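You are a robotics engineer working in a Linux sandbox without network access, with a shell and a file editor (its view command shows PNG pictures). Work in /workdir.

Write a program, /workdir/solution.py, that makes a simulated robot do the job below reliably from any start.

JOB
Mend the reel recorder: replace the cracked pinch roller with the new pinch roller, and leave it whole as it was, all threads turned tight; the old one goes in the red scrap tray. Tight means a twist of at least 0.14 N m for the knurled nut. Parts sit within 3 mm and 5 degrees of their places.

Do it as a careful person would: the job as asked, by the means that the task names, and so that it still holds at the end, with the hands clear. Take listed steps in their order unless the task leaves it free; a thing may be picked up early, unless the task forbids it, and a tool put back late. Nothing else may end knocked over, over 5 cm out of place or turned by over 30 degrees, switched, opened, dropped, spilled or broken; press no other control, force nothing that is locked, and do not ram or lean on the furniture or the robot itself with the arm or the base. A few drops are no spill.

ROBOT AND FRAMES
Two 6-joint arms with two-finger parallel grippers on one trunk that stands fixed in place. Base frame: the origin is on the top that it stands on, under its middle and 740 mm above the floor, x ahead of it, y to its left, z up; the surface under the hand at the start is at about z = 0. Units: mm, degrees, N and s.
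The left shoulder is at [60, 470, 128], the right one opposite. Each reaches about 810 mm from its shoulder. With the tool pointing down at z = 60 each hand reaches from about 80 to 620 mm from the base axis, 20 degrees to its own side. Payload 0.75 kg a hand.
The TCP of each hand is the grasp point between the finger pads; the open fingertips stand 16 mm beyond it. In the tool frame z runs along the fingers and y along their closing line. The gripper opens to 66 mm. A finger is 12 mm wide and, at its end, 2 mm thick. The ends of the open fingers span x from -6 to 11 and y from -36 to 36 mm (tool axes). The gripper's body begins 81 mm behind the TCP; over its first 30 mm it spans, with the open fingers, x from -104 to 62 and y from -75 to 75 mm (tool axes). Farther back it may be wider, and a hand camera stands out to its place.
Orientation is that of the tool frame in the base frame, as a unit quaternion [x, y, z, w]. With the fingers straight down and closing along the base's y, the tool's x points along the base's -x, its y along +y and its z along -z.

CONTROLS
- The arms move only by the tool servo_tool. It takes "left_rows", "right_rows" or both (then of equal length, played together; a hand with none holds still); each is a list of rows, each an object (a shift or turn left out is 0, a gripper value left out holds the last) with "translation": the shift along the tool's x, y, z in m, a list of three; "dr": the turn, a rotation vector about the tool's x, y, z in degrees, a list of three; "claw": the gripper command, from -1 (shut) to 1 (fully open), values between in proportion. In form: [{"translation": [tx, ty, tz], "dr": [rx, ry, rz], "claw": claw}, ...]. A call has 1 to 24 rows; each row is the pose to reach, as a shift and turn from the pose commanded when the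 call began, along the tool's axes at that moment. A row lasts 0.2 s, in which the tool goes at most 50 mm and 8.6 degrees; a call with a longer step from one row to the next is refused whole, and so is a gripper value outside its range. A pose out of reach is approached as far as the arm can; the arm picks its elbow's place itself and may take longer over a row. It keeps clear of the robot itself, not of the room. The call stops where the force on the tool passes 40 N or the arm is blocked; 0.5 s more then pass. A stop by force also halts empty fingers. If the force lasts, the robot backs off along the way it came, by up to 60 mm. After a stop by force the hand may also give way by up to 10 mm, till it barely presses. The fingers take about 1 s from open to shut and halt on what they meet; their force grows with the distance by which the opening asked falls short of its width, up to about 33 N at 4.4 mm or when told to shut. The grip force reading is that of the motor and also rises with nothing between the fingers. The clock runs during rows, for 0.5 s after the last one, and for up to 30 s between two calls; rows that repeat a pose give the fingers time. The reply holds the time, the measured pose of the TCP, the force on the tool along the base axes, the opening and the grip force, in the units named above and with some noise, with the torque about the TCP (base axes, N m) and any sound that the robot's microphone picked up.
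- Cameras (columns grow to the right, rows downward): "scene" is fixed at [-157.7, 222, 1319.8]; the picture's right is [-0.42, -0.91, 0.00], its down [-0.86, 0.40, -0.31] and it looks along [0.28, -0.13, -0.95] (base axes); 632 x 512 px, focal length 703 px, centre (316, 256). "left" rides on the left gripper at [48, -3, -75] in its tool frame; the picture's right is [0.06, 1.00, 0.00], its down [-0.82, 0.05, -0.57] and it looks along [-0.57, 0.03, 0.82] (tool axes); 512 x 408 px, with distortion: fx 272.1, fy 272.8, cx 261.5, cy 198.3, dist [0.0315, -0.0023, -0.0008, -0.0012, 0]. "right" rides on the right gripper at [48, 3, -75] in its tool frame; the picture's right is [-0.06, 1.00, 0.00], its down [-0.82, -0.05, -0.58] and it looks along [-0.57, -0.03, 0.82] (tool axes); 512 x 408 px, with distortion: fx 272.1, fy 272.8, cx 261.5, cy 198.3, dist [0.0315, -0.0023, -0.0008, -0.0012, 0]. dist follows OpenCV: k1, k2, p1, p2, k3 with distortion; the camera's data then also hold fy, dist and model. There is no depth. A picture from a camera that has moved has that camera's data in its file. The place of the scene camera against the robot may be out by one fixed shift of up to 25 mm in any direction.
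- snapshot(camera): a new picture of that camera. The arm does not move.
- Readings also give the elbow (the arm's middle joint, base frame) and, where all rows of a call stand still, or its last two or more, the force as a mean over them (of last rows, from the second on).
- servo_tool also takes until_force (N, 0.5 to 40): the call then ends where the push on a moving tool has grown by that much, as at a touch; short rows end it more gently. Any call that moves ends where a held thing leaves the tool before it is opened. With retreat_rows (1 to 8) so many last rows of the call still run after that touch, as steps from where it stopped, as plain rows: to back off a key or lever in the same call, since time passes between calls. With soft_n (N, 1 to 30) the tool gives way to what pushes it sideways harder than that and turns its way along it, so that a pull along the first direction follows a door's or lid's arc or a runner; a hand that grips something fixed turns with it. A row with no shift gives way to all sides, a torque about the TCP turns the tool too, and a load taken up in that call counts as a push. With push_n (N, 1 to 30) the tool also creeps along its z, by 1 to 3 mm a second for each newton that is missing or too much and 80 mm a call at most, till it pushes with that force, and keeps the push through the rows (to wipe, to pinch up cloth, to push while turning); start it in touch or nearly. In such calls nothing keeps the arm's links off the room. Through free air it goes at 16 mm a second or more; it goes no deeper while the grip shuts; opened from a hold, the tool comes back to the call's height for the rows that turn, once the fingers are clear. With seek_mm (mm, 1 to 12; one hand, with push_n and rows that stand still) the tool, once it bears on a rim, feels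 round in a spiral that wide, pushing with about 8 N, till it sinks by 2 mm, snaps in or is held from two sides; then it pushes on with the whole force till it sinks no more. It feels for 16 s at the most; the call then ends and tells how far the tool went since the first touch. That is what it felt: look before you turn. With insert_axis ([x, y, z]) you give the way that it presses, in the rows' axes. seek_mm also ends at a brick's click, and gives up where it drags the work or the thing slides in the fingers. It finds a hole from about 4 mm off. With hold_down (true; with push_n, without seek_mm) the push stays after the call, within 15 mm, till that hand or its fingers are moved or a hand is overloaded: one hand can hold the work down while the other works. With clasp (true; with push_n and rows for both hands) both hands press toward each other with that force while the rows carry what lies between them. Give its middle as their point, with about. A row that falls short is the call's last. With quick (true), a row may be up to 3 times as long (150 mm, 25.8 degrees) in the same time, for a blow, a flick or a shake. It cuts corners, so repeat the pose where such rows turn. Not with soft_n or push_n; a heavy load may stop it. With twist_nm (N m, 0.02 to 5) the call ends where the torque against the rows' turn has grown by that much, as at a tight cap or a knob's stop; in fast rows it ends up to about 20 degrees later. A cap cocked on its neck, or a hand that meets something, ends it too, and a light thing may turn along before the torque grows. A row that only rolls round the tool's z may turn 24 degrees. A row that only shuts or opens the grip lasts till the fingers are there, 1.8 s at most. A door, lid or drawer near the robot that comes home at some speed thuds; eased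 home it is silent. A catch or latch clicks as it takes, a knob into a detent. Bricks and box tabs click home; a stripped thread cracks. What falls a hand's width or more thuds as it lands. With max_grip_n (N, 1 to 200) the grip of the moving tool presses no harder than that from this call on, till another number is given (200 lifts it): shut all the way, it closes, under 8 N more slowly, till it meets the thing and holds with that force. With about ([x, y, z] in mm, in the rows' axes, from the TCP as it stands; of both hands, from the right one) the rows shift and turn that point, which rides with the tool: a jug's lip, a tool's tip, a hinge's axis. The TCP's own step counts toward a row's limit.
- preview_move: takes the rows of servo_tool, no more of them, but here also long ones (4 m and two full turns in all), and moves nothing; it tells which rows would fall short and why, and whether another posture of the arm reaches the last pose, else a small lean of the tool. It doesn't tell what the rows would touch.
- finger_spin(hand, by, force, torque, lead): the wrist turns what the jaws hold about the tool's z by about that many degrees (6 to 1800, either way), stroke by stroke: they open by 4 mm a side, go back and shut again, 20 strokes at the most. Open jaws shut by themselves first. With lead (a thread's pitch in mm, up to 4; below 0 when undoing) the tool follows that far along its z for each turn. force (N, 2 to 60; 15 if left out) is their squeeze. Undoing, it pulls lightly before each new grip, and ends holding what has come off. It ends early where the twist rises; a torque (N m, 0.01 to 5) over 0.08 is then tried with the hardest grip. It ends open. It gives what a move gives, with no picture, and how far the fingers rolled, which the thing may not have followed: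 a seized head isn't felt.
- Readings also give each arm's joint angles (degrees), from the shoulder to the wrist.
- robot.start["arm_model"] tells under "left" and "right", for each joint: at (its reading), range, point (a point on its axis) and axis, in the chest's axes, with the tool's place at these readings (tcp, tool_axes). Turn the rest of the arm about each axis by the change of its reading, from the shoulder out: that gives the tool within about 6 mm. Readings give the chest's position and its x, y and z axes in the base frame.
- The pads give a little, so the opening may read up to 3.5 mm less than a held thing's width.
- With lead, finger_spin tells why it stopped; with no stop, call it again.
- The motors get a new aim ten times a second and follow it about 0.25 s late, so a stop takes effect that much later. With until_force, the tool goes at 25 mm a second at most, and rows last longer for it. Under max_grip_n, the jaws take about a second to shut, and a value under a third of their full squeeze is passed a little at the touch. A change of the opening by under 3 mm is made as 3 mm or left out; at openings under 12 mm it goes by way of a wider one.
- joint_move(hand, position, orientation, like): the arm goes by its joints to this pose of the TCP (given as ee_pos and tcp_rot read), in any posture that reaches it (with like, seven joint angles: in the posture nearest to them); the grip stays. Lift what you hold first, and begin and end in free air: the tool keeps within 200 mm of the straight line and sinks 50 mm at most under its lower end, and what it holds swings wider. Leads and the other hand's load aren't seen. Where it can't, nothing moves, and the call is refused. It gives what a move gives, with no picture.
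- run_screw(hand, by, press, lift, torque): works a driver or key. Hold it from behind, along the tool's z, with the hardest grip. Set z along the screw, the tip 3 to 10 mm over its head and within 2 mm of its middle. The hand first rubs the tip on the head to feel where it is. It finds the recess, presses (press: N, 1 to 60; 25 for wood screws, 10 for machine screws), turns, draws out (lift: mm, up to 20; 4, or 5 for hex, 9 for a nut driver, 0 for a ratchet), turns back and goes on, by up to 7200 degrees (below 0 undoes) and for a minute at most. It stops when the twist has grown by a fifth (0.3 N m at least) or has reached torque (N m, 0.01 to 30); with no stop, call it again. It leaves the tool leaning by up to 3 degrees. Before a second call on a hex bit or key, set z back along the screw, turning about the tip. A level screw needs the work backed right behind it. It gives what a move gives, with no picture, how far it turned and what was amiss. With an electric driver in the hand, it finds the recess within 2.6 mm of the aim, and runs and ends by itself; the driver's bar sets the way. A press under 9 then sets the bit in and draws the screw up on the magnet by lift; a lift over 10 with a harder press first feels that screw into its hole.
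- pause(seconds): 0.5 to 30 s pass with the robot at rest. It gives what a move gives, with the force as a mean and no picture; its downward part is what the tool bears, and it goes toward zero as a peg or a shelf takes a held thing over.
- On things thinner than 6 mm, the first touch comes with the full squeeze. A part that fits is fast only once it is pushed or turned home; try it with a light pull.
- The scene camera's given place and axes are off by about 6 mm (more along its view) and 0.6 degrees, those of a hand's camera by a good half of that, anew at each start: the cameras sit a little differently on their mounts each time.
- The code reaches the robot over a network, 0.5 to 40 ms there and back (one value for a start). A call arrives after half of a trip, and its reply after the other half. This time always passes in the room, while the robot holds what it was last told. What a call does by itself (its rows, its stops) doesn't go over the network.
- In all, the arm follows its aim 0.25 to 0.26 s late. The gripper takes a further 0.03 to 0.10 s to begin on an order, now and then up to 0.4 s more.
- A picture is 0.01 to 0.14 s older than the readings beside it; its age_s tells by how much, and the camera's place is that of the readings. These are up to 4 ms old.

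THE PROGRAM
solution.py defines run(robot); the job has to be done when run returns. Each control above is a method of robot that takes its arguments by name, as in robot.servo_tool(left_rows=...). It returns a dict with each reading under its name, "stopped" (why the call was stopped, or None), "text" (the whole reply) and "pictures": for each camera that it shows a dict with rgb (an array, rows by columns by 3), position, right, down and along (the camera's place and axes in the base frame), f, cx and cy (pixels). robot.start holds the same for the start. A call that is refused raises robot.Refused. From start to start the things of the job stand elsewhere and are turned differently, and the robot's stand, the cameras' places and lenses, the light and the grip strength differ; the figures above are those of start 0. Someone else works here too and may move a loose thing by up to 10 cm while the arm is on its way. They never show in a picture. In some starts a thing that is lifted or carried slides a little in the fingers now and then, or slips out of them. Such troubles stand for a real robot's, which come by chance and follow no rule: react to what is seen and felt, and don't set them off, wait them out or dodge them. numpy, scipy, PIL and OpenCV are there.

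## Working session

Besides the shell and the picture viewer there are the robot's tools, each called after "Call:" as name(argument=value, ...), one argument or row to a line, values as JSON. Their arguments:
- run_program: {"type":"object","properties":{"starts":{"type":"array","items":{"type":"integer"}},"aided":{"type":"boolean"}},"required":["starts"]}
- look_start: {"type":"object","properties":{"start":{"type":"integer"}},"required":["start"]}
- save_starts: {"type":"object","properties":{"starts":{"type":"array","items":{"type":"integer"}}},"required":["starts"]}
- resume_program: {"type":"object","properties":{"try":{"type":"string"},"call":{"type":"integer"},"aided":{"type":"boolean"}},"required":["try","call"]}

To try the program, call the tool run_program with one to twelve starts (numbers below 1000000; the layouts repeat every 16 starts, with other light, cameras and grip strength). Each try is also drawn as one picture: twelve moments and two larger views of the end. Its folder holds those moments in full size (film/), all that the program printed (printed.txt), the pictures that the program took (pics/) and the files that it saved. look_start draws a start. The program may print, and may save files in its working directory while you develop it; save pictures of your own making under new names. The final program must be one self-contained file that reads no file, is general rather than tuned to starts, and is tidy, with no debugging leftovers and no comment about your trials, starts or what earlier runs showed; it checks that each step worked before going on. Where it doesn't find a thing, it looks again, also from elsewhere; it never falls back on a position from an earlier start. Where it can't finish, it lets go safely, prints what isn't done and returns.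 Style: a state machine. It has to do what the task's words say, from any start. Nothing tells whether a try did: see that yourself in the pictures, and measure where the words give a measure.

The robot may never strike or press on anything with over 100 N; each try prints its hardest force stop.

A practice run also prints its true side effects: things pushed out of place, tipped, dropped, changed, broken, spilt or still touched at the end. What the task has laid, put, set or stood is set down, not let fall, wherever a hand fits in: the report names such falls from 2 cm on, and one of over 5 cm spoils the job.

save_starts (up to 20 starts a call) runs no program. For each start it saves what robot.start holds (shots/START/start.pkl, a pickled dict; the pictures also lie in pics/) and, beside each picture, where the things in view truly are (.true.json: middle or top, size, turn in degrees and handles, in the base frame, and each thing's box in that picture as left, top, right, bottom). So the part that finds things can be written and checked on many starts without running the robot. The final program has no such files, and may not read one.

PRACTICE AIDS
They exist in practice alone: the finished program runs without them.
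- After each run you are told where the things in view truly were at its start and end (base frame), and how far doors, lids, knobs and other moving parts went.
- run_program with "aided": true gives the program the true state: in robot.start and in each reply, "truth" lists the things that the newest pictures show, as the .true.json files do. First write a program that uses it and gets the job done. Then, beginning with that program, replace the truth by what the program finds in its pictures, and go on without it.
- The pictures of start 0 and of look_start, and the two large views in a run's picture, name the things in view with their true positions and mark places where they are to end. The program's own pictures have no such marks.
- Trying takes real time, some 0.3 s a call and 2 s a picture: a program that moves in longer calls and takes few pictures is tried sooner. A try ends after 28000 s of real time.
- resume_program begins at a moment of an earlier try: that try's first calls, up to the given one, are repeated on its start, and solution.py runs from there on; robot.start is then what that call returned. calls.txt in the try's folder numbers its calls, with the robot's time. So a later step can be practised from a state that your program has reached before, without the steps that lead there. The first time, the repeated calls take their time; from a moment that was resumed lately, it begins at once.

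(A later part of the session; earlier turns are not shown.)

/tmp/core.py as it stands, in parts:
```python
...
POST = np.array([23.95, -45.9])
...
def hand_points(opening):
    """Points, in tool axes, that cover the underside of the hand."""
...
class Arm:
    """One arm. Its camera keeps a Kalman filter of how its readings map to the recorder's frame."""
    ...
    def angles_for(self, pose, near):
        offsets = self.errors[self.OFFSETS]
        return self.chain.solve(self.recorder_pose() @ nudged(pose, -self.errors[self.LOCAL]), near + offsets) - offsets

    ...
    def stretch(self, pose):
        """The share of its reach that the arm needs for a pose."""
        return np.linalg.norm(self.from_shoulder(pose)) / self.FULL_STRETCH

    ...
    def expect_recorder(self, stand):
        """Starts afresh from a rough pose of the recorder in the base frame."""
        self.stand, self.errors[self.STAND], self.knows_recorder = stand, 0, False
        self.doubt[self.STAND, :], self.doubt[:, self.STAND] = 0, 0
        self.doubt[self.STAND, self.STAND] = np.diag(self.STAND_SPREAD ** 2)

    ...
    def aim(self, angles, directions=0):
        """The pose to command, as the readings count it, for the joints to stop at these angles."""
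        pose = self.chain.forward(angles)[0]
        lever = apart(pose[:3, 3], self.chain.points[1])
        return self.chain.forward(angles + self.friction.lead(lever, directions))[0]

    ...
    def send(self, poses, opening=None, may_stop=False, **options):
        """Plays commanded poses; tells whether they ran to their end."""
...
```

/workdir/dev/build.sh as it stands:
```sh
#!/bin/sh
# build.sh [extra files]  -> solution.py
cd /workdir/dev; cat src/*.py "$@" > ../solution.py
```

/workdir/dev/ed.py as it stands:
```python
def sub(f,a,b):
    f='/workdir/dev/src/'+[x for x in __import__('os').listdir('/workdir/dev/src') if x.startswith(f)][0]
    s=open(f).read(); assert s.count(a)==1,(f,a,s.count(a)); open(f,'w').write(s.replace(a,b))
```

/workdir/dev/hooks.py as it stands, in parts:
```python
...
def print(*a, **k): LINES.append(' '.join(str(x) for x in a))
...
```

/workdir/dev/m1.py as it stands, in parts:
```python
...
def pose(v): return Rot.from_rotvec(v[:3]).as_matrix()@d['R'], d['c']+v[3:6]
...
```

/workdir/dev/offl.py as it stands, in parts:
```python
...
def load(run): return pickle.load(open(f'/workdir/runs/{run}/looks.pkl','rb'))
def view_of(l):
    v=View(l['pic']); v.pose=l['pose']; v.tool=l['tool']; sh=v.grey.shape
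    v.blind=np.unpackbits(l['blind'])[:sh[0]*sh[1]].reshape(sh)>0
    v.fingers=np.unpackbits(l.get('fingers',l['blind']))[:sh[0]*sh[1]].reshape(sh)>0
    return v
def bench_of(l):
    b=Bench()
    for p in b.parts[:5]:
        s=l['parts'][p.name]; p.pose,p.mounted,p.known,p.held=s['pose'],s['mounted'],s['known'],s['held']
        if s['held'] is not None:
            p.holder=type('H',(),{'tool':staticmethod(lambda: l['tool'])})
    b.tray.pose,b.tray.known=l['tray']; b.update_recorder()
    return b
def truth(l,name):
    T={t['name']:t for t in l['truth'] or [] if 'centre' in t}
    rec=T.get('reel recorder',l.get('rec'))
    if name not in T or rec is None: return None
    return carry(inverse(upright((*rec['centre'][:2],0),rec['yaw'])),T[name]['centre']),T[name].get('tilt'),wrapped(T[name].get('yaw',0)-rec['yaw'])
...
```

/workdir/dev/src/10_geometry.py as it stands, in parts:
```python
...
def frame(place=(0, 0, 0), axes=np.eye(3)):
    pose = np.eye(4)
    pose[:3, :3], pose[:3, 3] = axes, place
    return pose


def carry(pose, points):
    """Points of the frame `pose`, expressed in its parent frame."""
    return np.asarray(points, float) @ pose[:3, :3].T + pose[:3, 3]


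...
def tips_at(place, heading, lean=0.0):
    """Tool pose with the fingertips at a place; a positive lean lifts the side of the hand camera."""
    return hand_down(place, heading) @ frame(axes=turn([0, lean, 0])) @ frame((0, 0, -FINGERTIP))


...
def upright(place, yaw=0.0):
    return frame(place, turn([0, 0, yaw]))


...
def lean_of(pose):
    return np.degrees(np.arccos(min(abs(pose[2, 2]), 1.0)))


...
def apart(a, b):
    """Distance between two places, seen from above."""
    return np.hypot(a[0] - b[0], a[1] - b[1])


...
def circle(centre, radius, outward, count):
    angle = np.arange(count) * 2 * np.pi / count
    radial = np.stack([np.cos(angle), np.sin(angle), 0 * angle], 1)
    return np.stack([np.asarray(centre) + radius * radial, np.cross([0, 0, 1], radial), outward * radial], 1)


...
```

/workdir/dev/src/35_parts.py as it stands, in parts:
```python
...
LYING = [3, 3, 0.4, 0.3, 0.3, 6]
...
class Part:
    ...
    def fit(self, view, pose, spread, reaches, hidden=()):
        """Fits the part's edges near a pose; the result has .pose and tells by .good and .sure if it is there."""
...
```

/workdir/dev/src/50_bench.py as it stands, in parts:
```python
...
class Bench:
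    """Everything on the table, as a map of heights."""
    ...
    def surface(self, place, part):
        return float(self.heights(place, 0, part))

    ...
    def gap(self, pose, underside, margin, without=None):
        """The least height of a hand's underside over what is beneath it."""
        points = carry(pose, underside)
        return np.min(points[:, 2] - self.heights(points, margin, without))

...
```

```bash
cd /workdir/dev; cat ../runs/029_start13/log.txt | cut -c1-200 | head -70
```

```text
#359 t=0 start_nut
  #363 find knurled ok [141.7 -50.8  11.7] n=66 s=0.66 fits=10 err [ 0.9  0.3 -0.8] tilt 180 cpu 0.4
  #365 find knurled ok [141.6 -50.8  11. ] n=66 s=0.66 fits=10 err [ 0.7  0.3 -1.5] tilt 180 cpu 0.4
  #370 find knurled ok [141.5 -50.7  10.6] n=66 s=0.66 fits=10 err [ 0.6  0.4 -1.9] tilt 180 cpu 0.4
  #371 grip knurled open 22.1 force 33.1 held [ 0.2 -0.  20.1]
  #373 hand knurled ok d=[-0.4 -0.1  0.4 -0.   0.1  0. ] n=46 s=0.61 fits=6 err [-0.   0.4 -2.3] tilt 180 open 22.1
  #376 hand knurled ok d=[ 1.7  0.2 -6.2 -0.  -3.5  0. ] n=44 s=0.60 fits=7 err [ 0.1 -3.2  3.4] tilt 180 open 22.1
  #382 find knurled ok [110.5 -49.8  69.7] n=55 s=0.55 fits=5 err [-0.2 -2.6  3.2] tilt 180 cpu 0.3
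  #386 find knurled ok [110.7 -47.5  65.8] n=73 s=0.74 fits=4 err [-0.1 -0.3 -0.7] tilt 180 cpu 0.4
  #388 find knurled ok [110.7 -47.6  65.5] n=46 s=0.47 fits=6 err [-0.1 -0.5 -1. ] tilt 180 cpu 0.4
  #390 find knurled ok [110.7 -47.4  64.9] n=60 s=0.61 fits=6 err [ 0.  -0.3 -1.6] tilt 180 cpu 0.4
  #391 grip knurled open 22.1 force 32.7 held [-0.6  0.  17.9]
  #393 hand knurled ok d=[ 1.4  0.1 -4.4  0.  -1.2  0. ] n=50 s=0.68 fits=9 err [-0.6 -1.9  3.1] tilt 179 open 22.1
  #397 hand knurled ok d=[-1.7 -0.1  5.3 -0.1  1.5 -0. ] n=40 s=0.53 fits=11 err [ 0.3  0.3 -2. ] tilt 179 open 22.1
  #399 hand knurled ok d=[ 0.   0.1 -0.   0.   0.  -0. ] n=38 s=0.51 fits=7 err [ 0.3 -0.5 -1.7] tilt 180 open 22.1
  #401 lower knurled ok=True calls 1 off [-0.1 -0.2 -1.6]
  #402 hand knurled ok d=[ 0.6 -0.  -0.4 -0.   0.5  0. ] n=43 s=0.57 fits=7 err [ 0.8  0.5 -1. ] tilt 180 open 22.1
  #403 press 2 moved [-0. -0. -0.] F [0.0, 0.4, 8.2]
  #405 press -4 moved [0.  0.1 0.2] F [1.0, 5.7, -8.4]
  #406 press -4 moved [0. 0. 0.] F [-1.4, -6.9, -16.2]
#406 t=530.8 tighten_nut
  #410 find knurled ok [ 23.9 -45.9  99.4] n=48 s=0.49 fits=1 err [ 0.3  0.3 -2.1] tilt 180 cpu 0.0
  #417 find knurled ok [ 23.9 -45.9  99.2] n=58 s=0.59 fits=1 err [ 0.3  0.3 -1.3] tilt 180 cpu 0.0
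  #425 find knurled ok [ 23.9 -45.9  98.4] n=55 s=0.56 fits=1 err [ 0.3  0.3 -2.1] tilt 180 cpu 0.0
  #434 find knurled ok [ 23.9 -45.9  97.8] n=52 s=0.53 fits=1 err [ 0.3  0.3 -1.7] tilt 180 cpu 0.0
  #442 find knurled ok [ 23.9 -45.9  97.3] n=55 s=0.56 fits=1 err [ 0.3  0.3 -2.2] tilt 180 cpu 0.0
  #450 find knurled ok [ 23.9 -45.9  96.9] n=51 s=0.52 fits=1 err [ 0.3  0.3 -1.6] tilt 180 cpu 0.0
  #459 find knurled ok [ 23.9 -45.9  96.2] n=61 s=0.62 fits=1 err [ 0.3  0.3 -2.3] tilt 180 cpu 0.0
  #468 find knurled ok [ 23.9 -45.9  95.9] n=53 s=0.54 fits=1 err [ 0.3  0.3 -1.6] tilt 180 cpu 0.0
  #475 find knurled ok [ 23.9 -45.9  95.4] n=55 s=0.56 fits=1 err [ 0.3  0.3 -2.1] tilt 180 cpu 0.0
  #484 find knurled ok [ 23.9 -45.9  94.8] n=54 s=0.55 fits=1 err [ 0.3  0.3 -1.7] tilt 180 cpu 0.0
  #493 find knurled ok [ 23.9 -45.9  94.4] n=48 s=0.48 fits=1 err [ 0.3  0.3 -2.1] tilt 180 cpu 0.0
  #503 find knurled ok [ 23.9 -45.9  93.6] n=56 s=0.57 fits=1 err [ 0.3  0.3 -1.9] tilt 180 cpu 0.0
twists [0.16, 0.23, 0.22, 0.2, 0.21] friction 0.07
  #514 find knurled NO [ 23.9 -45.9  93.6] n=63 s=0.64 fits=8 err [ 0.3  0.3 -1.9] tilt 180 cpu 0.4
  #517 find knurled ok [ 23.9 -45.9  94.4] n=64 s=0.76 fits=3 err [ 0.3  0.3 -1.1] tilt 180 cpu 0.0
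#517 t=680.5 fit_cover
  #520 find head co ok [219.9  99.9  11.7] n=166 s=0.99 fits=1 err [-0.8  0.1 -0.8] tilt 0 cpu 0.0
  #522 find head co ok [219.6  99.9  11.5] n=167 s=0.98 fits=1 err [-1.   0.1 -1. ] tilt 0 cpu 0.0
  #524 find head co ok [219.1 100.   11.5] n=156 s=0.97 fits=1 err [-1.6  0.3 -1. ] tilt 0 cpu 0.0
  #525 grip head co open 44.2 force 32.6 held [-0.5 -0.  26.8]
  #527 hand head co ok d=[ 0.   0.2 -0.1 -0.2 -0.4 -0. ] n=143 s=0.98 fits=1 err [-1.  -0.2 -0.7] tilt 0 open 44.2
  #531 hand head co ok d=[ 0.  -0.1 -0.1  0.1  0.3  0. ] n=144 s=0.98 fits=1 err [-0.2 -0.5 -0.7] tilt 0 open 44.2
  #534 hand head co ok d=[ 0.  -0.   0.   0.1 -0.   0. ] n=144 s=0.98 fits=1 err [-0.4 -0.2  0.3] tilt 0 open 44.2
  #540 lower head co ok=True calls 2 off [-0.2  0.2  0. ]
  #541 hand head co ok d=[-0.  -0.   0.   0.  -0.1  0. ] n=142 s=0.97 fits=1 err [-0.5  0.  -0.6] tilt 0 open 44.2
  #542 press 4 moved [ 0.2  0.  -0.2] F [0.3, 0.9, 8.2]
  #543 TEXT ['heard: snap']
  #543 press 8 moved [-0.5 -0.3 -0.9] F [2.2, 12.5, 12.8]
  #547 find head co ok [  0.3 -43.2  66.3] n=164 s=0.98 fits=2 err [ 0.8 -0.2 -0.2] tilt 0 cpu 0.0
#547 t=714.5 check
  #550 find red scr ok [226. -43.   0.] score=0.56 err [1.3 1.2 0. ] tilt 0 cpu 0.1
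  #552 find cracked ok [224.6 -42.4  15.8] n=98 s=0.99 fits=6 err [ 1.   0.9 -0.7] tilt 0 cpu 0.4
The recorder is mended.
END calls 554 t=726.4 looks 37 settle tries mean 0.8 cpu 10
```

```bash
cd /workdir/dev; ./build.sh hooks.py
```

```text
(no output)
```

Call:
run_program(
  starts=[32,33,34,35,36,37,38,39,40,41,42,43],
  aided=true,
)

```text
start 32: the program ran to its end; ended at 575 s after 448 calls; force stops 0; side effects: none; picture: runs/030_start32/film.png
truly, at the start (base frame, mm): reel recorder middle [207.0, 6.0, 58.0], turned -98.0 degrees; new pinch roller middle [178.0, 202.0, 19.0], turned -98.0 degrees; head cover middle [165.0, 12.0, 90.0], turned -98.0 degrees; red scrap tray top [135.0, -206.0, 16.0], turned -98.0 degrees; recorder leaflet middle [553.0, 101.0, 133.0], turned -90.0 degrees; recorder project board middle [225.0, 4.0, 6.0], turned -98.0 degrees; red scrap tray middle [135.0, -206.0, 22.0], turned -98.0 degrees
truly, at the end (base frame, mm): reel recorder middle [207.0, 6.0, 58.0], turned -98.0 degrees; new pinch roller middle [159.0, -11.0, 81.0], turned -98.0 degrees; knurled nut middle [159.0, -11.0, 101.0], turned -90.0 degrees; head cover middle [165.0, 12.0, 90.0], turned -98.0 degrees; cracked pinch roller middle [135.0, -206.0, 23.0], turned -98.0 degrees; red scrap tray top [135.0, -206.0, 16.0], turned -98.0 degrees; red scrap tray middle [135.0, -206.0, 22.0], turned -98.0 degrees; orange t-shirt middle [420.0, 544.0, 39.0], its own corners (two of the hem, then the upper outer ends) [[416.0, 463.0, 6.0], [397.0, 539.0, 5.0], [518.0, 560.0, 5.0], [347.0, 483.0, 7.0]], the middle of its top edge [473.0, 636.0, 6.0], 17% lying open; wash tub middle [430.0, 535.0, 43.0], turned -90.0 degrees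; recorder leaflet middle [553.0, 101.0, 133.0], turned -90.0 degrees

start 33: the program ran to its end; ended at 632 s after 490 calls; force stops 0; side effects: none; picture: runs/030_start33/film.png
truly, at the start (base frame, mm): reel recorder middle [204.0, -60.0, 58.0], turned -90.0 degrees; new pinch roller middle [148.0, 130.0, 19.0], turned -90.0 degrees; head cover middle [161.0, -60.0, 90.0], turned -90.0 degrees; red scrap tray top [161.0, -280.0, 16.0], turned -90.0 degrees; orange t-shirt middle [470.0, 494.0, 39.0], its own corners (two of the hem, then the upper outer ends) [[465.0, 413.0, 6.0], [447.0, 489.0, 5.0], [568.0, 510.0, 5.0], [397.0, 433.0, 7.0]], the middle of its top edge [523.0, 586.0, 6.0], 17% lying open; wash tub middle [480.0, 485.0, 43.0], turned -90.0 degrees; red scrap tray middle [161.0, -280.0, 22.0], turned -90.0 degrees; recorder project board middle [222.0, -60.0, 6.0], turned -90.0 degrees; recorder leaflet middle [552.0, 113.0, 133.0], turned -101.0 degrees
truly, at the end (base frame, mm): reel recorder middle [204.0, -60.0, 58.0], turned -90.0 degrees; new pinch roller middle [159.0, -83.0, 81.0], turned -85.0 degrees; head cover middle [161.0, -59.0, 90.0], turned -90.0 degrees; cracked pinch roller middle [163.0, -280.0, 23.0], turned -91.0 degrees; red scrap tray top [161.0, -279.0, 16.0], turned -90.0 degrees; red scrap tray middle [161.0, -279.0, 22.0], turned -90.0 degrees; orange t-shirt middle [470.0, 494.0, 39.0], its own corners (two of the hem, then the upper outer ends) [[465.0, 413.0, 6.0], [447.0, 489.0, 5.0], [568.0, 510.0, 5.0], [397.0, 433.0, 7.0]], the middle of its top edge [523.0, 586.0, 6.0], 17% lying open; wash tub middle [480.0, 485.0, 43.0], turned -90.0 degrees; recorder project board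 middle [222.0, -60.0, 6.0], turned -90.0 degrees; recorder leaflet middle [552.0, 113.0, 133.0], turned -101.0 degrees

start 34: the program ran to its end; ended at 603 s after 484 calls; force stops 0; side effects: none; picture: runs/030_start34/film.png
truly, at the start (base frame, mm): reel recorder middle [210.0, -28.0, 58.0], turned -91.0 degrees; new pinch roller middle [157.0, 163.0, 19.0], turned -91.0 degrees; head cover middle [167.0, -27.0, 90.0], turned -91.0 degrees; red scrap tray top [164.0, -247.0, 16.0], turned -91.0 degrees; recorder leaflet middle [495.0, 108.0, 133.0], turned -91.0 degrees; recorder project board middle [228.0, -28.0, 6.0], turned -91.0 degrees; red scrap tray middle [164.0, -247.0, 22.0], turned -91.0 degrees
truly, at the end (base frame, mm): reel recorder middle [210.0, -28.0, 58.0], turned -91.0 degrees; new pinch roller middle [163.0, -51.0, 81.0], turned -89.0 degrees; knurled nut middle [163.0, -51.0, 101.0], turned -85.0 degrees; head cover middle [167.0, -27.0, 90.0], turned -91.0 degrees; cracked pinch roller middle [163.0, -248.0, 23.0], turned -91.0 degrees; red scrap tray top [164.0, -247.0, 16.0], turned -91.0 degrees; red scrap tray middle [164.0, -247.0, 22.0], turned -91.0 degrees; orange t-shirt middle [420.0, 544.0, 39.0], its own corners (two of the hem, then the upper outer ends) [[416.0, 463.0, 6.0], [397.0, 539.0, 5.0], [518.0, 560.0, 5.0], [347.0, 483.0, 7.0]], the middle of its top edge [473.0, 636.0, 6.0], 17% lying open; wash tub middle [430.0, 535.0, 43.0], turned -90.0 degrees; recorder leaflet middle [495.0, 108.0, 133.0], turned -91.0 degrees; recorder project board middle [228.0, -28.0, 6.0], turned -91.0 degrees

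start 35: the program ran to its end; ended at 604 s after 484 calls; force stops 0; side effects: none; picture: runs/030_start35/film.png
truly, at the start (base frame, mm): reel recorder middle [259.0, -4.0, 58.0], turned -79.0 degrees; new pinch roller middle [168.0, 172.0, 19.0], turned -79.0 degrees; head cover middle [217.0, -12.0, 90.0], turned -79.0 degrees; red scrap tray top [259.0, -228.0, 16.0], turned -79.0 degrees; red scrap tray middle [259.0, -228.0, 22.0], turned -79.0 degrees; recorder project board middle [277.0, -1.0, 6.0], turned -79.0 degrees; recorder leaflet middle [576.0, -60.0, 133.0], turned -91.0 degrees
truly, at the end (base frame, mm): reel recorder middle [259.0, -4.0, 58.0], turned -79.0 degrees; new pinch roller middle [218.0, -36.0, 81.0], turned -79.0 degrees; knurled nut middle [218.0, -36.0, 101.0], turned -72.0 degrees; head cover middle [217.0, -12.0, 90.0], turned -79.0 degrees; cracked pinch roller middle [259.0, -228.0, 23.0], turned -78.0 degrees; red scrap tray top [259.0, -228.0, 16.0], turned -79.0 degrees; red scrap tray middle [259.0, -228.0, 22.0], turned -79.0 degrees; wash tub middle [480.0, 535.0, 43.0], turned -90.0 degrees

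start 36: the program ran to its end; ended at 594 s after 462 calls; force stops 0; side effects: none; picture: runs/030_start36/film.png
truly, at the start (base frame, mm): reel recorder middle [252.0, -26.0, 58.0], turned -88.0 degrees; new pinch roller middle [189.0, 162.0, 19.0], turned -88.0 degrees; head cover middle [209.0, -28.0, 90.0], turned -88.0 degrees; red scrap tray top [218.0, -248.0, 16.0], turned -88.0 degrees; red scrap tray middle [218.0, -248.0, 22.0], turned -88.0 degrees; recorder project board middle [270.0, -26.0, 6.0], turned -88.0 degrees; recorder leaflet middle [534.0, 170.0, 133.0], turned -87.0 degrees
truly, at the end (base frame, mm): reel recorder middle [252.0, -27.0, 58.0], turned -88.0 degrees; new pinch roller middle [207.0, -52.0, 81.0], turned -88.0 degrees; knurled nut middle [207.0, -52.0, 101.0], turned -81.0 degrees; head cover middle [209.0, -28.0, 90.0], turned -88.0 degrees; cracked pinch roller middle [218.0, -249.0, 23.0], turned -102.0 degrees; red scrap tray top [218.0, -248.0, 16.0], turned -88.0 degrees; red scrap tray middle [218.0, -248.0, 22.0], turned -88.0 degrees; orange t-shirt middle [420.0, 544.0, 39.0], its own corners (two of the hem, then the upper outer ends) [[416.0, 463.0, 6.0], [397.0, 539.0, 5.0], [518.0, 560.0, 5.0], [347.0, 483.0, 7.0]], the middle of its top edge [473.0, 636.0, 6.0], 17% lying open; wash tub middle [430.0, 535.0, 43.0], turned -90.0 degrees; recorder leaflet middle [534.0, 170.0, 133.0], turned -87.0 degrees; recorder project board middle [270.0, -26.0, 6.0], turned -88.0 degrees

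start 37: the program ran to its end; ended at 644 s after 493 calls; force stops 0; side effects: none; picture: runs/030_start37/film.png
truly, at the start (base frame, mm): reel recorder middle [231.0, -46.0, 58.0], turned -82.0 degrees; new pinch roller middle [147.0, 134.0, 19.0], turned -82.0 degrees; head cover middle [189.0, -52.0, 90.0], turned -82.0 degrees; red scrap tray top [221.0, -269.0, 16.0], turned -82.0 degrees; recorder project board middle [249.0, -43.0, 6.0], turned -82.0 degrees; red scrap tray middle [221.0, -269.0, 22.0], turned -82.0 degrees; recorder leaflet middle [585.0, 61.0, 133.0], turned -85.0 degrees
truly, at the end (base frame, mm): reel recorder middle [231.0, -46.0, 58.0], turned -82.0 degrees; new pinch roller middle [189.0, -76.0, 81.0], turned -82.0 degrees; head cover middle [189.0, -52.0, 90.0], turned -82.0 degrees; cracked pinch roller middle [223.0, -271.0, 23.0], turned -82.0 degrees; red scrap tray top [221.0, -269.0, 16.0], turned -82.0 degrees; red scrap tray middle [221.0, -269.0, 22.0], turned -82.0 degrees; orange t-shirt middle [470.0, 444.0, 39.0], its own corners (two of the hem, then the upper outer ends) [[465.0, 363.0, 6.0], [447.0, 439.0, 5.0], [568.0, 460.0, 5.0], [397.0, 383.0, 7.0]], the middle of its top edge [523.0, 536.0, 6.0], 17% lying open; wash tub middle [480.0, 435.0, 43.0], turned -90.0 degrees; recorder project board middle [249.0, -43.0, 6.0], turned -82.0 degrees

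start 38: the program ran to its end; ended at 595 s after 451 calls; force stops 0; side effects: none; picture: runs/030_start38/film.png
truly, at the start (base frame, mm): reel recorder middle [206.0, -46.0, 58.0], turned -97.0 degrees; new pinch roller middle [171.0, 149.0, 19.0], turned -96.0 degrees; head cover middle [164.0, -42.0, 90.0], turned -97.0 degrees; red scrap tray top [140.0, -260.0, 16.0], turned -96.0 degrees; recorder project board middle [224.0, -48.0, 6.0], turned -96.0 degrees; red scrap tray middle [140.0, -260.0, 22.0], turned -96.0 degrees; recorder leaflet middle [598.0, 48.0, 133.0], turned -90.0 degrees
truly, at the end (base frame, mm): reel recorder middle [206.0, -46.0, 58.0], turned -96.0 degrees; new pinch roller middle [158.0, -65.0, 81.0], turned -96.0 degrees; dust washer middle [158.0, -65.0, 91.0], turned -96.0 degrees; knurled nut middle [158.0, -65.0, 101.0], turned -86.0 degrees; head cover middle [164.0, -42.0, 90.0], turned -96.0 degrees; cracked pinch roller middle [139.0, -262.0, 23.0], turned -96.0 degrees; red scrap tray top [140.0, -260.0, 16.0], turned -96.0 degrees; red scrap tray middle [140.0, -260.0, 22.0], turned -96.0 degrees; orange t-shirt middle [470.0, 494.0, 39.0], its own corners (two of the hem, then the upper outer ends) [[465.0, 413.0, 6.0], [447.0, 489.0, 5.0], [568.0, 510.0, 5.0], [397.0, 433.0, 7.0]], the middle of its top edge [523.0, 586.0, 6.0], 17% lying open; wash tub middle [480.0, 485.0, 43.0], turned -90.0 degrees; recorder project board middle [224.0, -48.0, 6.0], turned -96.0 degrees

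start 39: the program ran to its end; ended at 576 s after 454 calls; force stops 0; side effects: none; picture: runs/030_start39/film.png
truly, at the start (base frame, mm): reel recorder middle [229.0, 40.0, 58.0], turned -80.0 degrees; new pinch roller middle [139.0, 217.0, 19.0], turned -80.0 degrees; head cover middle [186.0, 33.0, 90.0], turned -80.0 degrees; red scrap tray top [226.0, -184.0, 16.0], turned -80.0 degrees; red scrap tray middle [226.0, -184.0, 22.0], turned -80.0 degrees; recorder project board middle [246.0, 43.0, 6.0], turned -80.0 degrees; recorder leaflet middle [553.0, 178.0, 133.0], turned -93.0 degrees
truly, at the end (base frame, mm): reel recorder middle [228.0, 40.0, 58.0], turned -80.0 degrees; new pinch roller middle [187.0, 9.0, 81.0], turned -80.0 degrees; knurled nut middle [187.0, 8.0, 101.0], turned -73.0 degrees; head cover middle [186.0, 33.0, 90.0], turned -80.0 degrees; cracked pinch roller middle [227.0, -185.0, 23.0], turned -80.0 degrees; red scrap tray top [226.0, -184.0, 16.0], turned -80.0 degrees; red scrap tray middle [226.0, -184.0, 22.0], turned -80.0 degrees; orange t-shirt middle [470.0, 544.0, 39.0], its own corners (two of the hem, then the upper outer ends) [[466.0, 463.0, 6.0], [447.0, 539.0, 5.0], [568.0, 560.0, 5.0], [397.0, 483.0, 7.0]], the middle of its top edge [523.0, 636.0, 6.0], 17% lying open; wash tub middle [480.0, 535.0, 43.0], turned -90.0 degrees; recorder leaflet middle [553.0, 178.0, 133.0], turned -93.0 degrees; recorder project board middle [246.0, 43.0, 6.0], turned -80.0 degrees

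start 40: the program ran to its end; ended at 613 s after 480 calls; force stops 0; side effects: none; picture: runs/030_start40/film.png
truly, at the start (base frame, mm): reel recorder middle [246.0, -3.0, 58.0], turned -77.0 degrees; new pinch roller middle [147.0, 168.0, 19.0], turned -77.0 degrees; head cover middle [204.0, -13.0, 90.0], turned -77.0 degrees; red scrap tray top [256.0, -227.0, 16.0], turned -77.0 degrees; red scrap tray middle [256.0, -227.0, 22.0], turned -77.0 degrees; recorder project board middle [264.0, 1.0, 6.0], turned -77.0 degrees; recorder leaflet middle [590.0, -17.0, 133.0], turned -95.0 degrees
truly, at the end (base frame, mm): reel recorder middle [246.0, -3.0, 58.0], turned -77.0 degrees; new pinch roller middle [207.0, -37.0, 81.0], turned -76.0 degrees; knurled nut middle [207.0, -37.0, 101.0], turned -69.0 degrees; head cover middle [204.0, -13.0, 90.0], turned -77.0 degrees; cracked pinch roller middle [256.0, -229.0, 23.0], turned -77.0 degrees; red scrap tray top [256.0, -227.0, 16.0], turned -77.0 degrees; red scrap tray middle [256.0, -227.0, 22.0], turned -77.0 degrees; orange t-shirt middle [470.0, 494.0, 39.0], its own corners (two of the hem, then the upper outer ends) [[465.0, 413.0, 6.0], [447.0, 489.0, 5.0], [568.0, 510.0, 5.0], [397.0, 433.0, 7.0]], the middle of its top edge [523.0, 586.0, 6.0], 17% lying open; wash tub middle [480.0, 485.0, 43.0], turned -90.0 degrees

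start 41: the program ran to its end; ended at 618 s after 483 calls; force stops 0; side effects: none; picture: runs/030_start41/film.png
truly, at the start (base frame, mm): reel recorder middle [195.0, 11.0, 58.0], turned -94.0 degrees; new pinch roller middle [151.0, 204.0, 19.0], turned -94.0 degrees; head cover middle [152.0, 14.0, 90.0], turned -94.0 degrees; red scrap tray top [138.0, -206.0, 16.0], turned -94.0 degrees; recorder project board middle [213.0, 10.0, 6.0], turned -94.0 degrees; recorder leaflet middle [563.0, 18.0, 133.0], turned -91.0 degrees; red scrap tray middle [138.0, -206.0, 22.0], turned -94.0 degrees; orange t-shirt middle [470.0, 494.0, 39.0], its own corners (two of the hem, then the upper outer ends) [[465.0, 413.0, 6.0], [447.0, 489.0, 5.0], [568.0, 510.0, 5.0], [397.0, 433.0, 7.0]], the middle of its top edge [523.0, 586.0, 6.0], 17% lying open; wash tub middle [480.0, 485.0, 43.0], turned -90.0 degrees
truly, at the end (base frame, mm): reel recorder middle [195.0, 11.0, 58.0], turned -94.0 degrees; new pinch roller middle [147.0, -10.0, 81.0], turned -94.0 degrees; knurled nut middle [147.0, -10.0, 101.0], turned -78.0 degrees; head cover middle [152.0, 14.0, 90.0], turned -94.0 degrees; cracked pinch roller middle [137.0, -206.0, 23.0], turned -81.0 degrees; red scrap tray top [138.0, -206.0, 16.0], turned -94.0 degrees; orange t-shirt middle [470.0, 494.0, 39.0], its own corners (two of the hem, then the upper outer ends) [[465.0, 413.0, 6.0], [447.0, 489.0, 5.0], [568.0, 510.0, 5.0], [397.0, 433.0, 7.0]], the middle of its top edge [523.0, 586.0, 6.0], 17% lying open; red scrap tray middle [138.0, -206.0, 22.0], turned -94.0 degrees; wash tub middle [480.0, 485.0, 43.0], turned -90.0 degrees

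start 42: the program ran to its end; ended at 642 s after 499 calls; force stops 0; side effects: none; picture: runs/030_start42/film.png
truly, at the start (base frame, mm): reel recorder middle [255.0, 1.0, 58.0], turned -92.0 degrees; new pinch roller middle [203.0, 193.0, 19.0], turned -92.0 degrees; head cover middle [212.0, 3.0, 90.0], turned -92.0 degrees; red scrap tray top [206.0, -217.0, 16.0], turned -92.0 degrees; red scrap tray middle [206.0, -217.0, 22.0], turned -92.0 degrees; recorder project board middle [273.0, 1.0, 6.0], turned -92.0 degrees; recorder leaflet middle [587.0, -63.0, 133.0], turned -95.0 degrees; orange t-shirt middle [470.0, 444.0, 39.0], its own corners (two of the hem, then the upper outer ends) [[465.0, 363.0, 6.0], [447.0, 439.0, 5.0], [568.0, 460.0, 5.0], [397.0, 383.0, 7.0]], the middle of its top edge [523.0, 536.0, 6.0], 17% lying open; wash tub middle [480.0, 435.0, 43.0], turned -90.0 degrees
truly, at the end (base frame, mm): reel recorder middle [255.0, 1.0, 58.0], turned -92.0 degrees; new pinch roller middle [208.0, -21.0, 81.0], turned -92.0 degrees; knurled nut middle [208.0, -21.0, 101.0], turned -77.0 degrees; head cover middle [212.0, 3.0, 90.0], turned -92.0 degrees; cracked pinch roller middle [209.0, -219.0, 23.0], turned -106.0 degrees; red scrap tray top [206.0, -217.0, 16.0], turned -92.0 degrees; red scrap tray middle [206.0, -217.0, 22.0], turned -92.0 degrees; orange t-shirt middle [470.0, 444.0, 39.0], its own corners (two of the hem, then the upper outer ends) [[465.0, 363.0, 6.0], [447.0, 439.0, 5.0], [568.0, 460.0, 5.0], [397.0, 383.0, 7.0]], the middle of its top edge [523.0, 536.0, 6.0], 17% lying open; wash tub middle [480.0, 435.0, 43.0], turned -90.0 degrees
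Trouble in the step 'lift off the dust washer': the fingers did not get hold of the dust washer.

start 43: the program ran to its end; ended at 620 s after 486 calls; force stops 0; side effects: none; picture: runs/030_start43/film.png
truly, at the start (base frame, mm): reel recorder middle [293.0, -27.0, 58.0], turned -96.0 degrees; new pinch roller middle [257.0, 169.0, 19.0], turned -96.0 degrees; head cover middle [250.0, -22.0, 90.0], turned -96.0 degrees; red scrap tray top [226.0, -240.0, 16.0], turned -96.0 degrees; red scrap tray middle [226.0, -240.0, 22.0], turned -96.0 degrees; recorder project board middle [311.0, -28.0, 6.0], turned -96.0 degrees; recorder leaflet middle [588.0, 27.0, 133.0], turned -89.0 degrees
truly, at the end (base frame, mm): reel recorder middle [293.0, -26.0, 58.0], turned -96.0 degrees; new pinch roller middle [244.0, -45.0, 81.0], turned -97.0 degrees; knurled nut middle [244.0, -45.0, 101.0], turned -90.0 degrees; head cover middle [250.0, -22.0, 90.0], turned -97.0 degrees; cracked pinch roller middle [226.0, -242.0, 23.0], turned -86.0 degrees; red scrap tray top [226.0, -240.0, 16.0], turned -96.0 degrees; red scrap tray middle [226.0, -240.0, 22.0], turned -96.0 degrees; orange t-shirt middle [470.0, 494.0, 39.0], its own corners (two of the hem, then the upper outer ends) [[465.0, 413.0, 6.0], [447.0, 489.0, 5.0], [568.0, 510.0, 5.0], [397.0, 433.0, 7.0]], the middle of its top edge [523.0, 586.0, 6.0], 17% lying open; wash tub middle [480.0, 485.0, 43.0], turned -90.0 degrees; recorder project board middle [311.0, -28.0, 6.0], turned -96.0 degrees
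```

```bash
cd /workdir/dev; python3 summ.py 030; grep -n -B8 -A12 "^Trouble" ../runs/030_start42/log.txt | cut -c1-170
```

```text
030_start32 OK calls 448 t=574.6 lo tw ['[0.18, 0.27, 0.29] '] snap ['12']
030_start33 OK calls 490 t=631.6 lo tw ['[0.22, 0.26, 0.27, 0.27] '] snap ['16']
      #43 slide head co ok x0.8 z5.5 p1.0; #318 slide dust wa ok x0.5 z-0.7 p4.3
030_start34 OK calls 484 t=602.7 lo tw ['[0.18, 0.21, 0.22, 0.19, 0.29] '] snap ['8']
      #439 slide head co ok x0.6 z14.4 p-0.3; #459 slide head co ok x0.9 z4.2 p1.0
030_start35 OK calls 484 t=603.7 lo tw ['[0.2, 0.26, 0.24, 0.24] '] snap ['16']
030_start36 OK calls 462 t=593.8 lo tw ['[0.21, 0.2, 0.23, 0.2] '] snap ['16']
030_start37 OK calls 493 t=644.4 lo tw ['[0.23, 0.22, 0.19, 0.22] '] snap ['12']
030_start38 OK calls 451 t=594.6 lo tw ['[0.28] '] snap ['12']
030_start39 OK calls 454 t=576.2 lo tw ['[0.2, 0.22, 0.23, 0.21] '] snap ['8']
030_start40 OK calls 480 t=613.2 lo tw ['[0.18, 0.21, 0.24, 0.28] '] snap ['12']
      #48 slide head co ok x-0.0 z4.0 p0.3; #307 lower dust wa F
030_start41 OK calls 483 t=617.6 lo tw ['[0.1, 0.19, 0.2, 0.23, 0.18] '] snap ['4']
      #226 slide cracked ok x2.2 z3.3 p0.5
030_start42 OK calls 499 t=642.3 lo tw ['[0.15, 0.24, 0.23, 0.22, 0.24] '] snap ['16']
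      TROUBLE the fingers did not get hold of the dust washer.
030_start43 OK calls 486 t=619.6 lo tw ['[0.18, 0.25, 0.25, 0.23, 0.29] '] snap ['8']
42-  #165 hand knurled ok d=[ 0.  -0.2  0.2 -0.  -0.2  0. ] n=51 s=0.68 fits=1 err [ 0.3  0.9 -0.3] tilt 0 open 22.2
43-  #168 hand knurled ok d=[ 0.2  0.1 -0.4  0.  -0.2  0. ] n=72 s=0.99 fits=1 err [ 0.2 -0.5 -0.1] tilt 0 open 22.2
44-  #174 find knurled ok [200.3  30.3  12.1] n=88 s=0.91 fits=1 err [ 0.3  0.3 -0.4] tilt 0 cpu 0.0
45-#174 t=243.7 remove_washer
46-  #178 find dust wa ok [ 23.9 -45.9  87.5] n=56 s=0.85 fits=1 err [0.3 0.3 0.5] tilt 0 cpu 0.0
47-  #180 find dust wa ok [ 23.9 -45.9  87.2] n=53 s=0.79 fits=1 err [0.3 0.3 0.2] tilt 0 cpu 0.0
48-  #182 find dust wa ok [ 23.9 -45.9  87. ] n=59 s=0.88 fits=1 err [0.3 0.3 0. ] tilt 0 cpu 0.0
49-  #183 grip dust wa open 22.6 force 19.4 held [ 0.1  0.  15.5]
50:Trouble in the step 'lift off the dust washer': the fingers did not get hold of the dust washer.
51-#186 t=257.4 remove_washer
52-  #188 find dust wa ok [ 23.9 -45.9  86.6] n=66 s=0.92 fits=6 err [ 0.3  0.3 -0.4] tilt 0 cpu 0.1
53-  #191 find dust wa ok [ 23.9 -45.9  86.8] n=51 s=0.77 fits=1 err [ 0.3  0.3 -0.2] tilt 0 cpu 0.0
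54-  #193 find dust wa ok [ 23.9 -45.9  86.8] n=51 s=0.77 fits=1 err [ 0.3  0.3 -0.2] tilt 0 cpu 0.0
55-  #195 find dust wa ok [ 23.9 -45.9  86.9] n=59 s=0.88 fits=1 err [ 0.3  0.3 -0.1] tilt 0 cpu 0.0
56-  #196 grip dust wa open 18.7 force 19.1 held [-0.6  0.  16.5]
57-  #198 press -5 moved [-0.8  0.4  3.7] F [0.7, 1.7, -6.3]
58-  #200 hand dust wa ok d=[ 0.4 -0.  -0.5 -0.   0.1 -0. ] n=62 s=0.86 fits=1 err [ 0.1 -0.3  0.6] tilt 0 open 18.7
59-  #203 hand dust wa ok d=[-0.2  0.   0.2 -0.  -0.9 -0. ] n=67 s=0.93 fits=1 err [ 0.4 -0.7 -0.6] tilt 0 open 18.7
60-  #209 find dust wa ok [259.8  30.7  11.7] n=91 s=0.92 fits=1 err [ 0.8 -0.4 -0.3] tilt 0 cpu 0.0
61-#209 t=280.4 scrap_roller
62-  #213 find cracked ok [ 23.9 -45.9  73.9] n=77 s=0.89 fits=1 err [-0.7  0.3 -0.6] tilt 0 cpu 0.0
```

```bash
cd /workdir/runs; for p in "dust wa" cracked "new pin" "head co" knurled; do echo "== $p"; grep -h "grip $p" 030_*/log.txt | sed -E 's/.*open ([0-9.]+) force.*held \[ *([-0-9.]+) +([-0-9.]+) +([-0-9.]+) *\]/\2,\4/' | tr '\n' ' '; echo; done; sed -n 176,200p 030_start42/calls.txt | head -12; cd ../dev; python3 - <<'EOF'
from offl import *
for l in load('030_start42'):
    if 176<l['n']<204: print(l['n'], carry(l['tool'],(0,0,16)), lean_of(l['tool']), l['opening'])
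EOF
```

```text
== dust wa
-0.2,19.7 -0.7,18.2 0.3,19.3 0.3,18.4 -0.5,17.3 0.5,19.1 -1.1,18.4 -0.5,18.8 -0.1,15.6 -0.6,17.8 0.1,17.2 0.2,19.8 0.3,18.1 -0.6,19.4 1.,20.2 0.3,19.5 0.4,19.2 -1.5,16.8 0.3,20.3 0.4,17.9 0.1,15.5 -0.6,16.5 0.9,18.7 0.4,18.2 0.7,19.7 
== cracked
0.6,16.4 0.,19.6 -0.,18.8 0.4,19.1 0.7,18.2 0.,17.9 0.5,19.1 0.7,18.1 1.,18.2 -1.,16.9 0.5,19.2 -0.3,18. 
== new pin
-0.4,17.3 0.1,18.2 -0.6,19. 0.4,17.6 -0.1,18.7 -0.2,18.4 0.5,19.4 -0.3,18.5 -0.1,19.4 0.4,19.2 0.1,18.8 -0.2,18.8 0.3,18.8 -0.,18.7 
== head co
-0.8,25.9 -0.1,28.6 -1.2,27.1 -0.3,28.4 -0.4,28.4 -1.3,27.6 -0.5,27.2 -0.3,28.5 1.,28.1 -0.5,27.1 -0.7,26.6 -0.5,27.5 -0.,28.3 -0.1,27.9 -0.6,26.6 -0.6,27.9 -0.6,28.7 0.4,28.7 -0.2,28.1 -1.3,28.4 -0.7,26.5 -0.3,28.4 0.5,28.4 0.9,30. -0.7,27.7 
== knurled
-0.1,17.8 0.7,18.6 0.3,16.7 0.1,18.2 -0.3,18.1 -0.2,17.6 0.1,17.5 0.,17.4 -0.4,16.6 0.,17.9 -0.4,18.4 -0.7,17. 
176 246.0 s servo_tool
177 248.8 s servo_tool
178 248.8 s snapshot
179 250.2 s servo_tool
180 250.3 s snapshot
181 251.9 s servo_tool
182 252.0 s snapshot
183 253.4 s servo_tool
184 254.3 s servo_tool
185 255.3 s servo_tool
186 257.4 s servo_tool
187 258.5 s servo_tool
178 [ 22.25 -46.18 143.85] 0.21312628914401088 38.2
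180 [ 23.46 -45.78 113.03] 0.10702875226281308 38.2
182 [ 24.   -45.4   90.04] 0.2278184043459893 38.2
188 [ 24.34 -75.79 152.18] 0.3581633689038724 35.1
191 [ 25.42 -47.55 146.82] 0.37784988435371974 37.8
193 [ 24.96 -44.62 112.77] 0.23088609737359003 37.8
195 [ 24.53 -45.76  90.55] 0.16037163500104362 37.8
200 [ 23.66 -46.63 118.64] 0.2639485857339725 18.7
203 [259.45  29.12  33.62] 0.1788920313766071 18.7
```

```bash
cd /workdir/dev; python3 - <<'EOF'
from ed import sub
sub('40', """        self.send([self.command], opening=opening, max_grip_n=force)
""", """        self.send([self.aim(self.angles)], opening=opening, max_grip_n=force)
""")
EOF
ls ../shots | head -20 | tr '\n' ' '; cat > t_flip.py <<'EOF'
from offl import *
import json
class R: pass
first=True
res={}
for k in range(16):
    st=pickle.load(open(f'/workdir/shots/{k}/start.pkl','rb')); r=R(); r.start=st
    import glob
    T=json.load(open(glob.glob(f'/workdir/shots/{k}/pics/*scene*.true.json')[0]))
    T=T if isinstance(T,list) else T.get('things',T)
    rec=[t for t in T if t['name']=='reel recorder'][0]
    b=Bench(); b.cover.mounted=b.cover.known=b.nut.mounted=b.nut.known=False; b.tray.pose=frame((220,-42,0)); b.tray.known=True
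    for side in ('right','left'):
        a=Arm(r,side,b.recorder); a.expect_recorder(upright((*rec['centre'][:2],0),rec['yaw']))
        if first: print(st['arm_model'][side]['range']); first=False
        for name,(spot,h) in dict(x=((108,-70),90),d=((108,-70),60),y=((108,-70),0)).items():
            q=a.angles; row=[]
            for lean in (0,30,0,-25,-50,-60):
                p=tips_at((spot[0]*a.sign,spot[1],69 if lean>=0 else 76),90+h*a.sign,lean)
                try: q=a.angles_for(p,q)
                except Trouble: row.append(np.full(8,np.nan)); continue
                row.append(np.r_[q,b.gap(p,hand_points(38)[np.array(hand_points(38))[:,2]<0],5),a.stretch(p)])
            res.setdefault((side,name),[]).append(row)
for key,v in res.items():
    v=np.array(v); print(key)
    for i,lean in ((1,30),(4,-50),(5,-60)): print('  ',lean,np.nanmin(v[:,i],0).round(0),np.nanmax(v[:,i],0).round(1))
EOF
python3 t_flip.py
```

```text
0 1 10 11 12 13 14 15 2 3 4 5 6 7 8 9 [[-175.0, 175.0], [-104.0, 70.0], [0.0, 0.0], [2.0, 178.0], [-175.0, 175.0], [-105.0, 126.0], [-175.0, 175.0]]
('right', 'x')
   30 [ 70.  17.  59. -14.  89. -28.  14.   1.] [ 82.4  41.9 100.5  -0.6 106.   -1.1  14.3   0.9]
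   -50 [  34.  -21.  125.   73.    7. -166.   12.    0.] [  79.5    7.9  157.   164.4   47.  -110.6   12.4    0.6]
   -60 [  29.  -17.  129.   86.   26. -177.    9.    0.] [  79.3   10.6  163.   174.6   55.3 -131.8    8.6    0.5]
('right', 'd')
   30 [63. 18. 52. -3. 92. -5. 14.  1.] [ 75.8  45.7  99.5  11.1 112.5  21.2  14.3   1. ]
   -50 [  54.  -21.  133. -163.    6. -142.   12.    0.] [100.6   1.7 156.4 136.9  34.7 165.   12.4   0.5]
   -60 [  51.  -17.  139. -175.   23. -171.    9.    0.] [105.6   3.8 162.6 166.5  44.9 176.5   8.6   0.4]
('right', 'y')
   30 [50.  8. 69. 19. 72. 34. 14.  1.] [ 66.1  36.  114.7  30.   95.9  61.   14.3   0.9]
   -50 [ 92.  -2. 102. -64.  58. 115.  12.   0.] [106.8  21.9 138.4 -45.6  82.7 133.9  12.4   0.7]
   -60 [ 95.   3. 102. -73.  64. 127.   9.   0.] [110.4  26.6 140.5 -51.1  88.6 140.7   8.6   0.7]
('left', 'x')
   30 [ 72.  21.  45. -12.  94. -24.   6.   1.] [ 82.   49.3  95.   -0.3 115.6  -0.6   6.    1. ]
   -50 [  49.  -20.  131.   -8.   -7. -145.   12.    0.] [ 76.    3.5 156.2 140.3  35.    7.2  12.4   0.5]
   -60 [  45.  -17.  136.   -3.  -26. -171.    9.    0.] [ 75.6   6.  162.6 166.3  43.    1.7   8.6   0.5]
('left', 'd')
   30 [66. 20. 50. -0. 92. -1.  5.  1.] [ 76.   46.6  97.2  11.5 111.4  22.3   4.5   1. ]
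   -50 [  65.  -16.  126. -122.   -6.    7.   12.    0.] [ 96.8   7.2 152.5  -7.7  35.8 130.5  12.4   0.6]
   -60 [  65.  -12.  131. -153.  -24.    2.    9.    0.] [101.4   9.5 158.3  -2.4  46.  162.9   8.6   0.5]
('left', 'y')
   30 [54.  7. 80. 22. 72. 45. 14.  1.] [ 66.7  29.9 115.7  30.2  91.   64.9  14.3   0.8]
   -50 [ 88.   9.  86. -60.  61. 118.  12.   1.] [105.9  31.6 122.3 -45.1  83.8 134.7  12.4   0.8]
   -60 [ 92.  14.  85. -70.  67. 125.   9.   1.] [109.4  35.6 123.2 -50.4  89.4 140.5   8.6   0.8]
```

```bash
cd /workdir/dev; cat > t_inv.py <<'EOF'
from offl import *
import glob, copy
def inverted(nut):
    p=copy.copy(nut); R,r=nut.radii; H=nut.height
    p.edges=np.concatenate([circle((0,0,H-1.9),R,1,48),circle((0,0,H),r,1,32),circle((0,0,0),R,1,48)]); return p
out={0:[],180:[]}
for run in sorted(glob.glob('/workdir/runs/02[689]_*')+glob.glob('/workdir/runs/030_*')):
    run=run.split('/')[-1]
    for l in load(run):
        for c in l['calls']:
            if c[0]=='find' and c[1]=='knurled nut' and c[4] and apart(c[5][:3,3],POST)>20:
                t=truth(l,'knurled nut')
                if t is None or 20<t[1]<160: continue
                v=view_of(l); b=bench_of(l); pose=frame((*c[5][:2,3],b.surface(c[5][:2,3],b.nut)))
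                a=b.nut.fit(v,pose,LYING,(5,3,2)); i=inverted(b.nut).fit(v,pose,LYING,(5,3,2))
                out[0 if t[1]<20 else 180].append((i.count-a.count,a.count,round(i.share,2),int(v.pose[2,3]-t[0][2]),run[4:],l['n']))
for k,v in out.items():
    v.sort(); print(k,len(v),v[-14:] if k==0 else v)
EOF
python3 t_inv.py
```

```text
0 97 [(-19, 85, np.float64(0.67), 134, 'start23', 284), (-19, 85, np.float64(0.67), 139, 'start35', 316), (-19, 86, np.float64(0.68), 132, 'start12', 324), (-19, 87, np.float64(0.69), 140, 'start24', 304), (-19, 90, np.float64(0.72), 135, 'start39', 298), (-19, 92, np.float64(0.75), 135, 'start37', 327), (-19, 93, np.float64(0.76), 140, 'start30', 305), (-18, 93, np.float64(0.77), 130, 'start29', 291), (-18, 93, np.float64(0.77), 135, 'start34', 298), (-17, 88, np.float64(0.73), 138, 'start42', 315), (-13, 77, np.float64(0.65), 140, 'start43', 308), (-13, 87, np.float64(0.76), 136, 'start18', 290), (-13, 91, np.float64(0.81), 135, 'start33', 327), (-13, 92, np.float64(0.81), 139, 'start41', 321)]
180 8 [(-40, 56, np.float64(0.16), 100, 'start13', 382), (3, 78, np.float64(0.84), 207, 'start13', 358), (20, 71, np.float64(0.93), 144, 'start13', 386), (29, 65, np.float64(0.94), 125, 'start13', 363), (32, 45, np.float64(0.79), 106, 'start13', 388), (34, 60, np.float64(0.94), 75, 'start13', 370), (37, 61, np.float64(0.98), 92, 'start13', 365), (46, 39, np.float64(0.87), 89, 'start13', 390)]
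```

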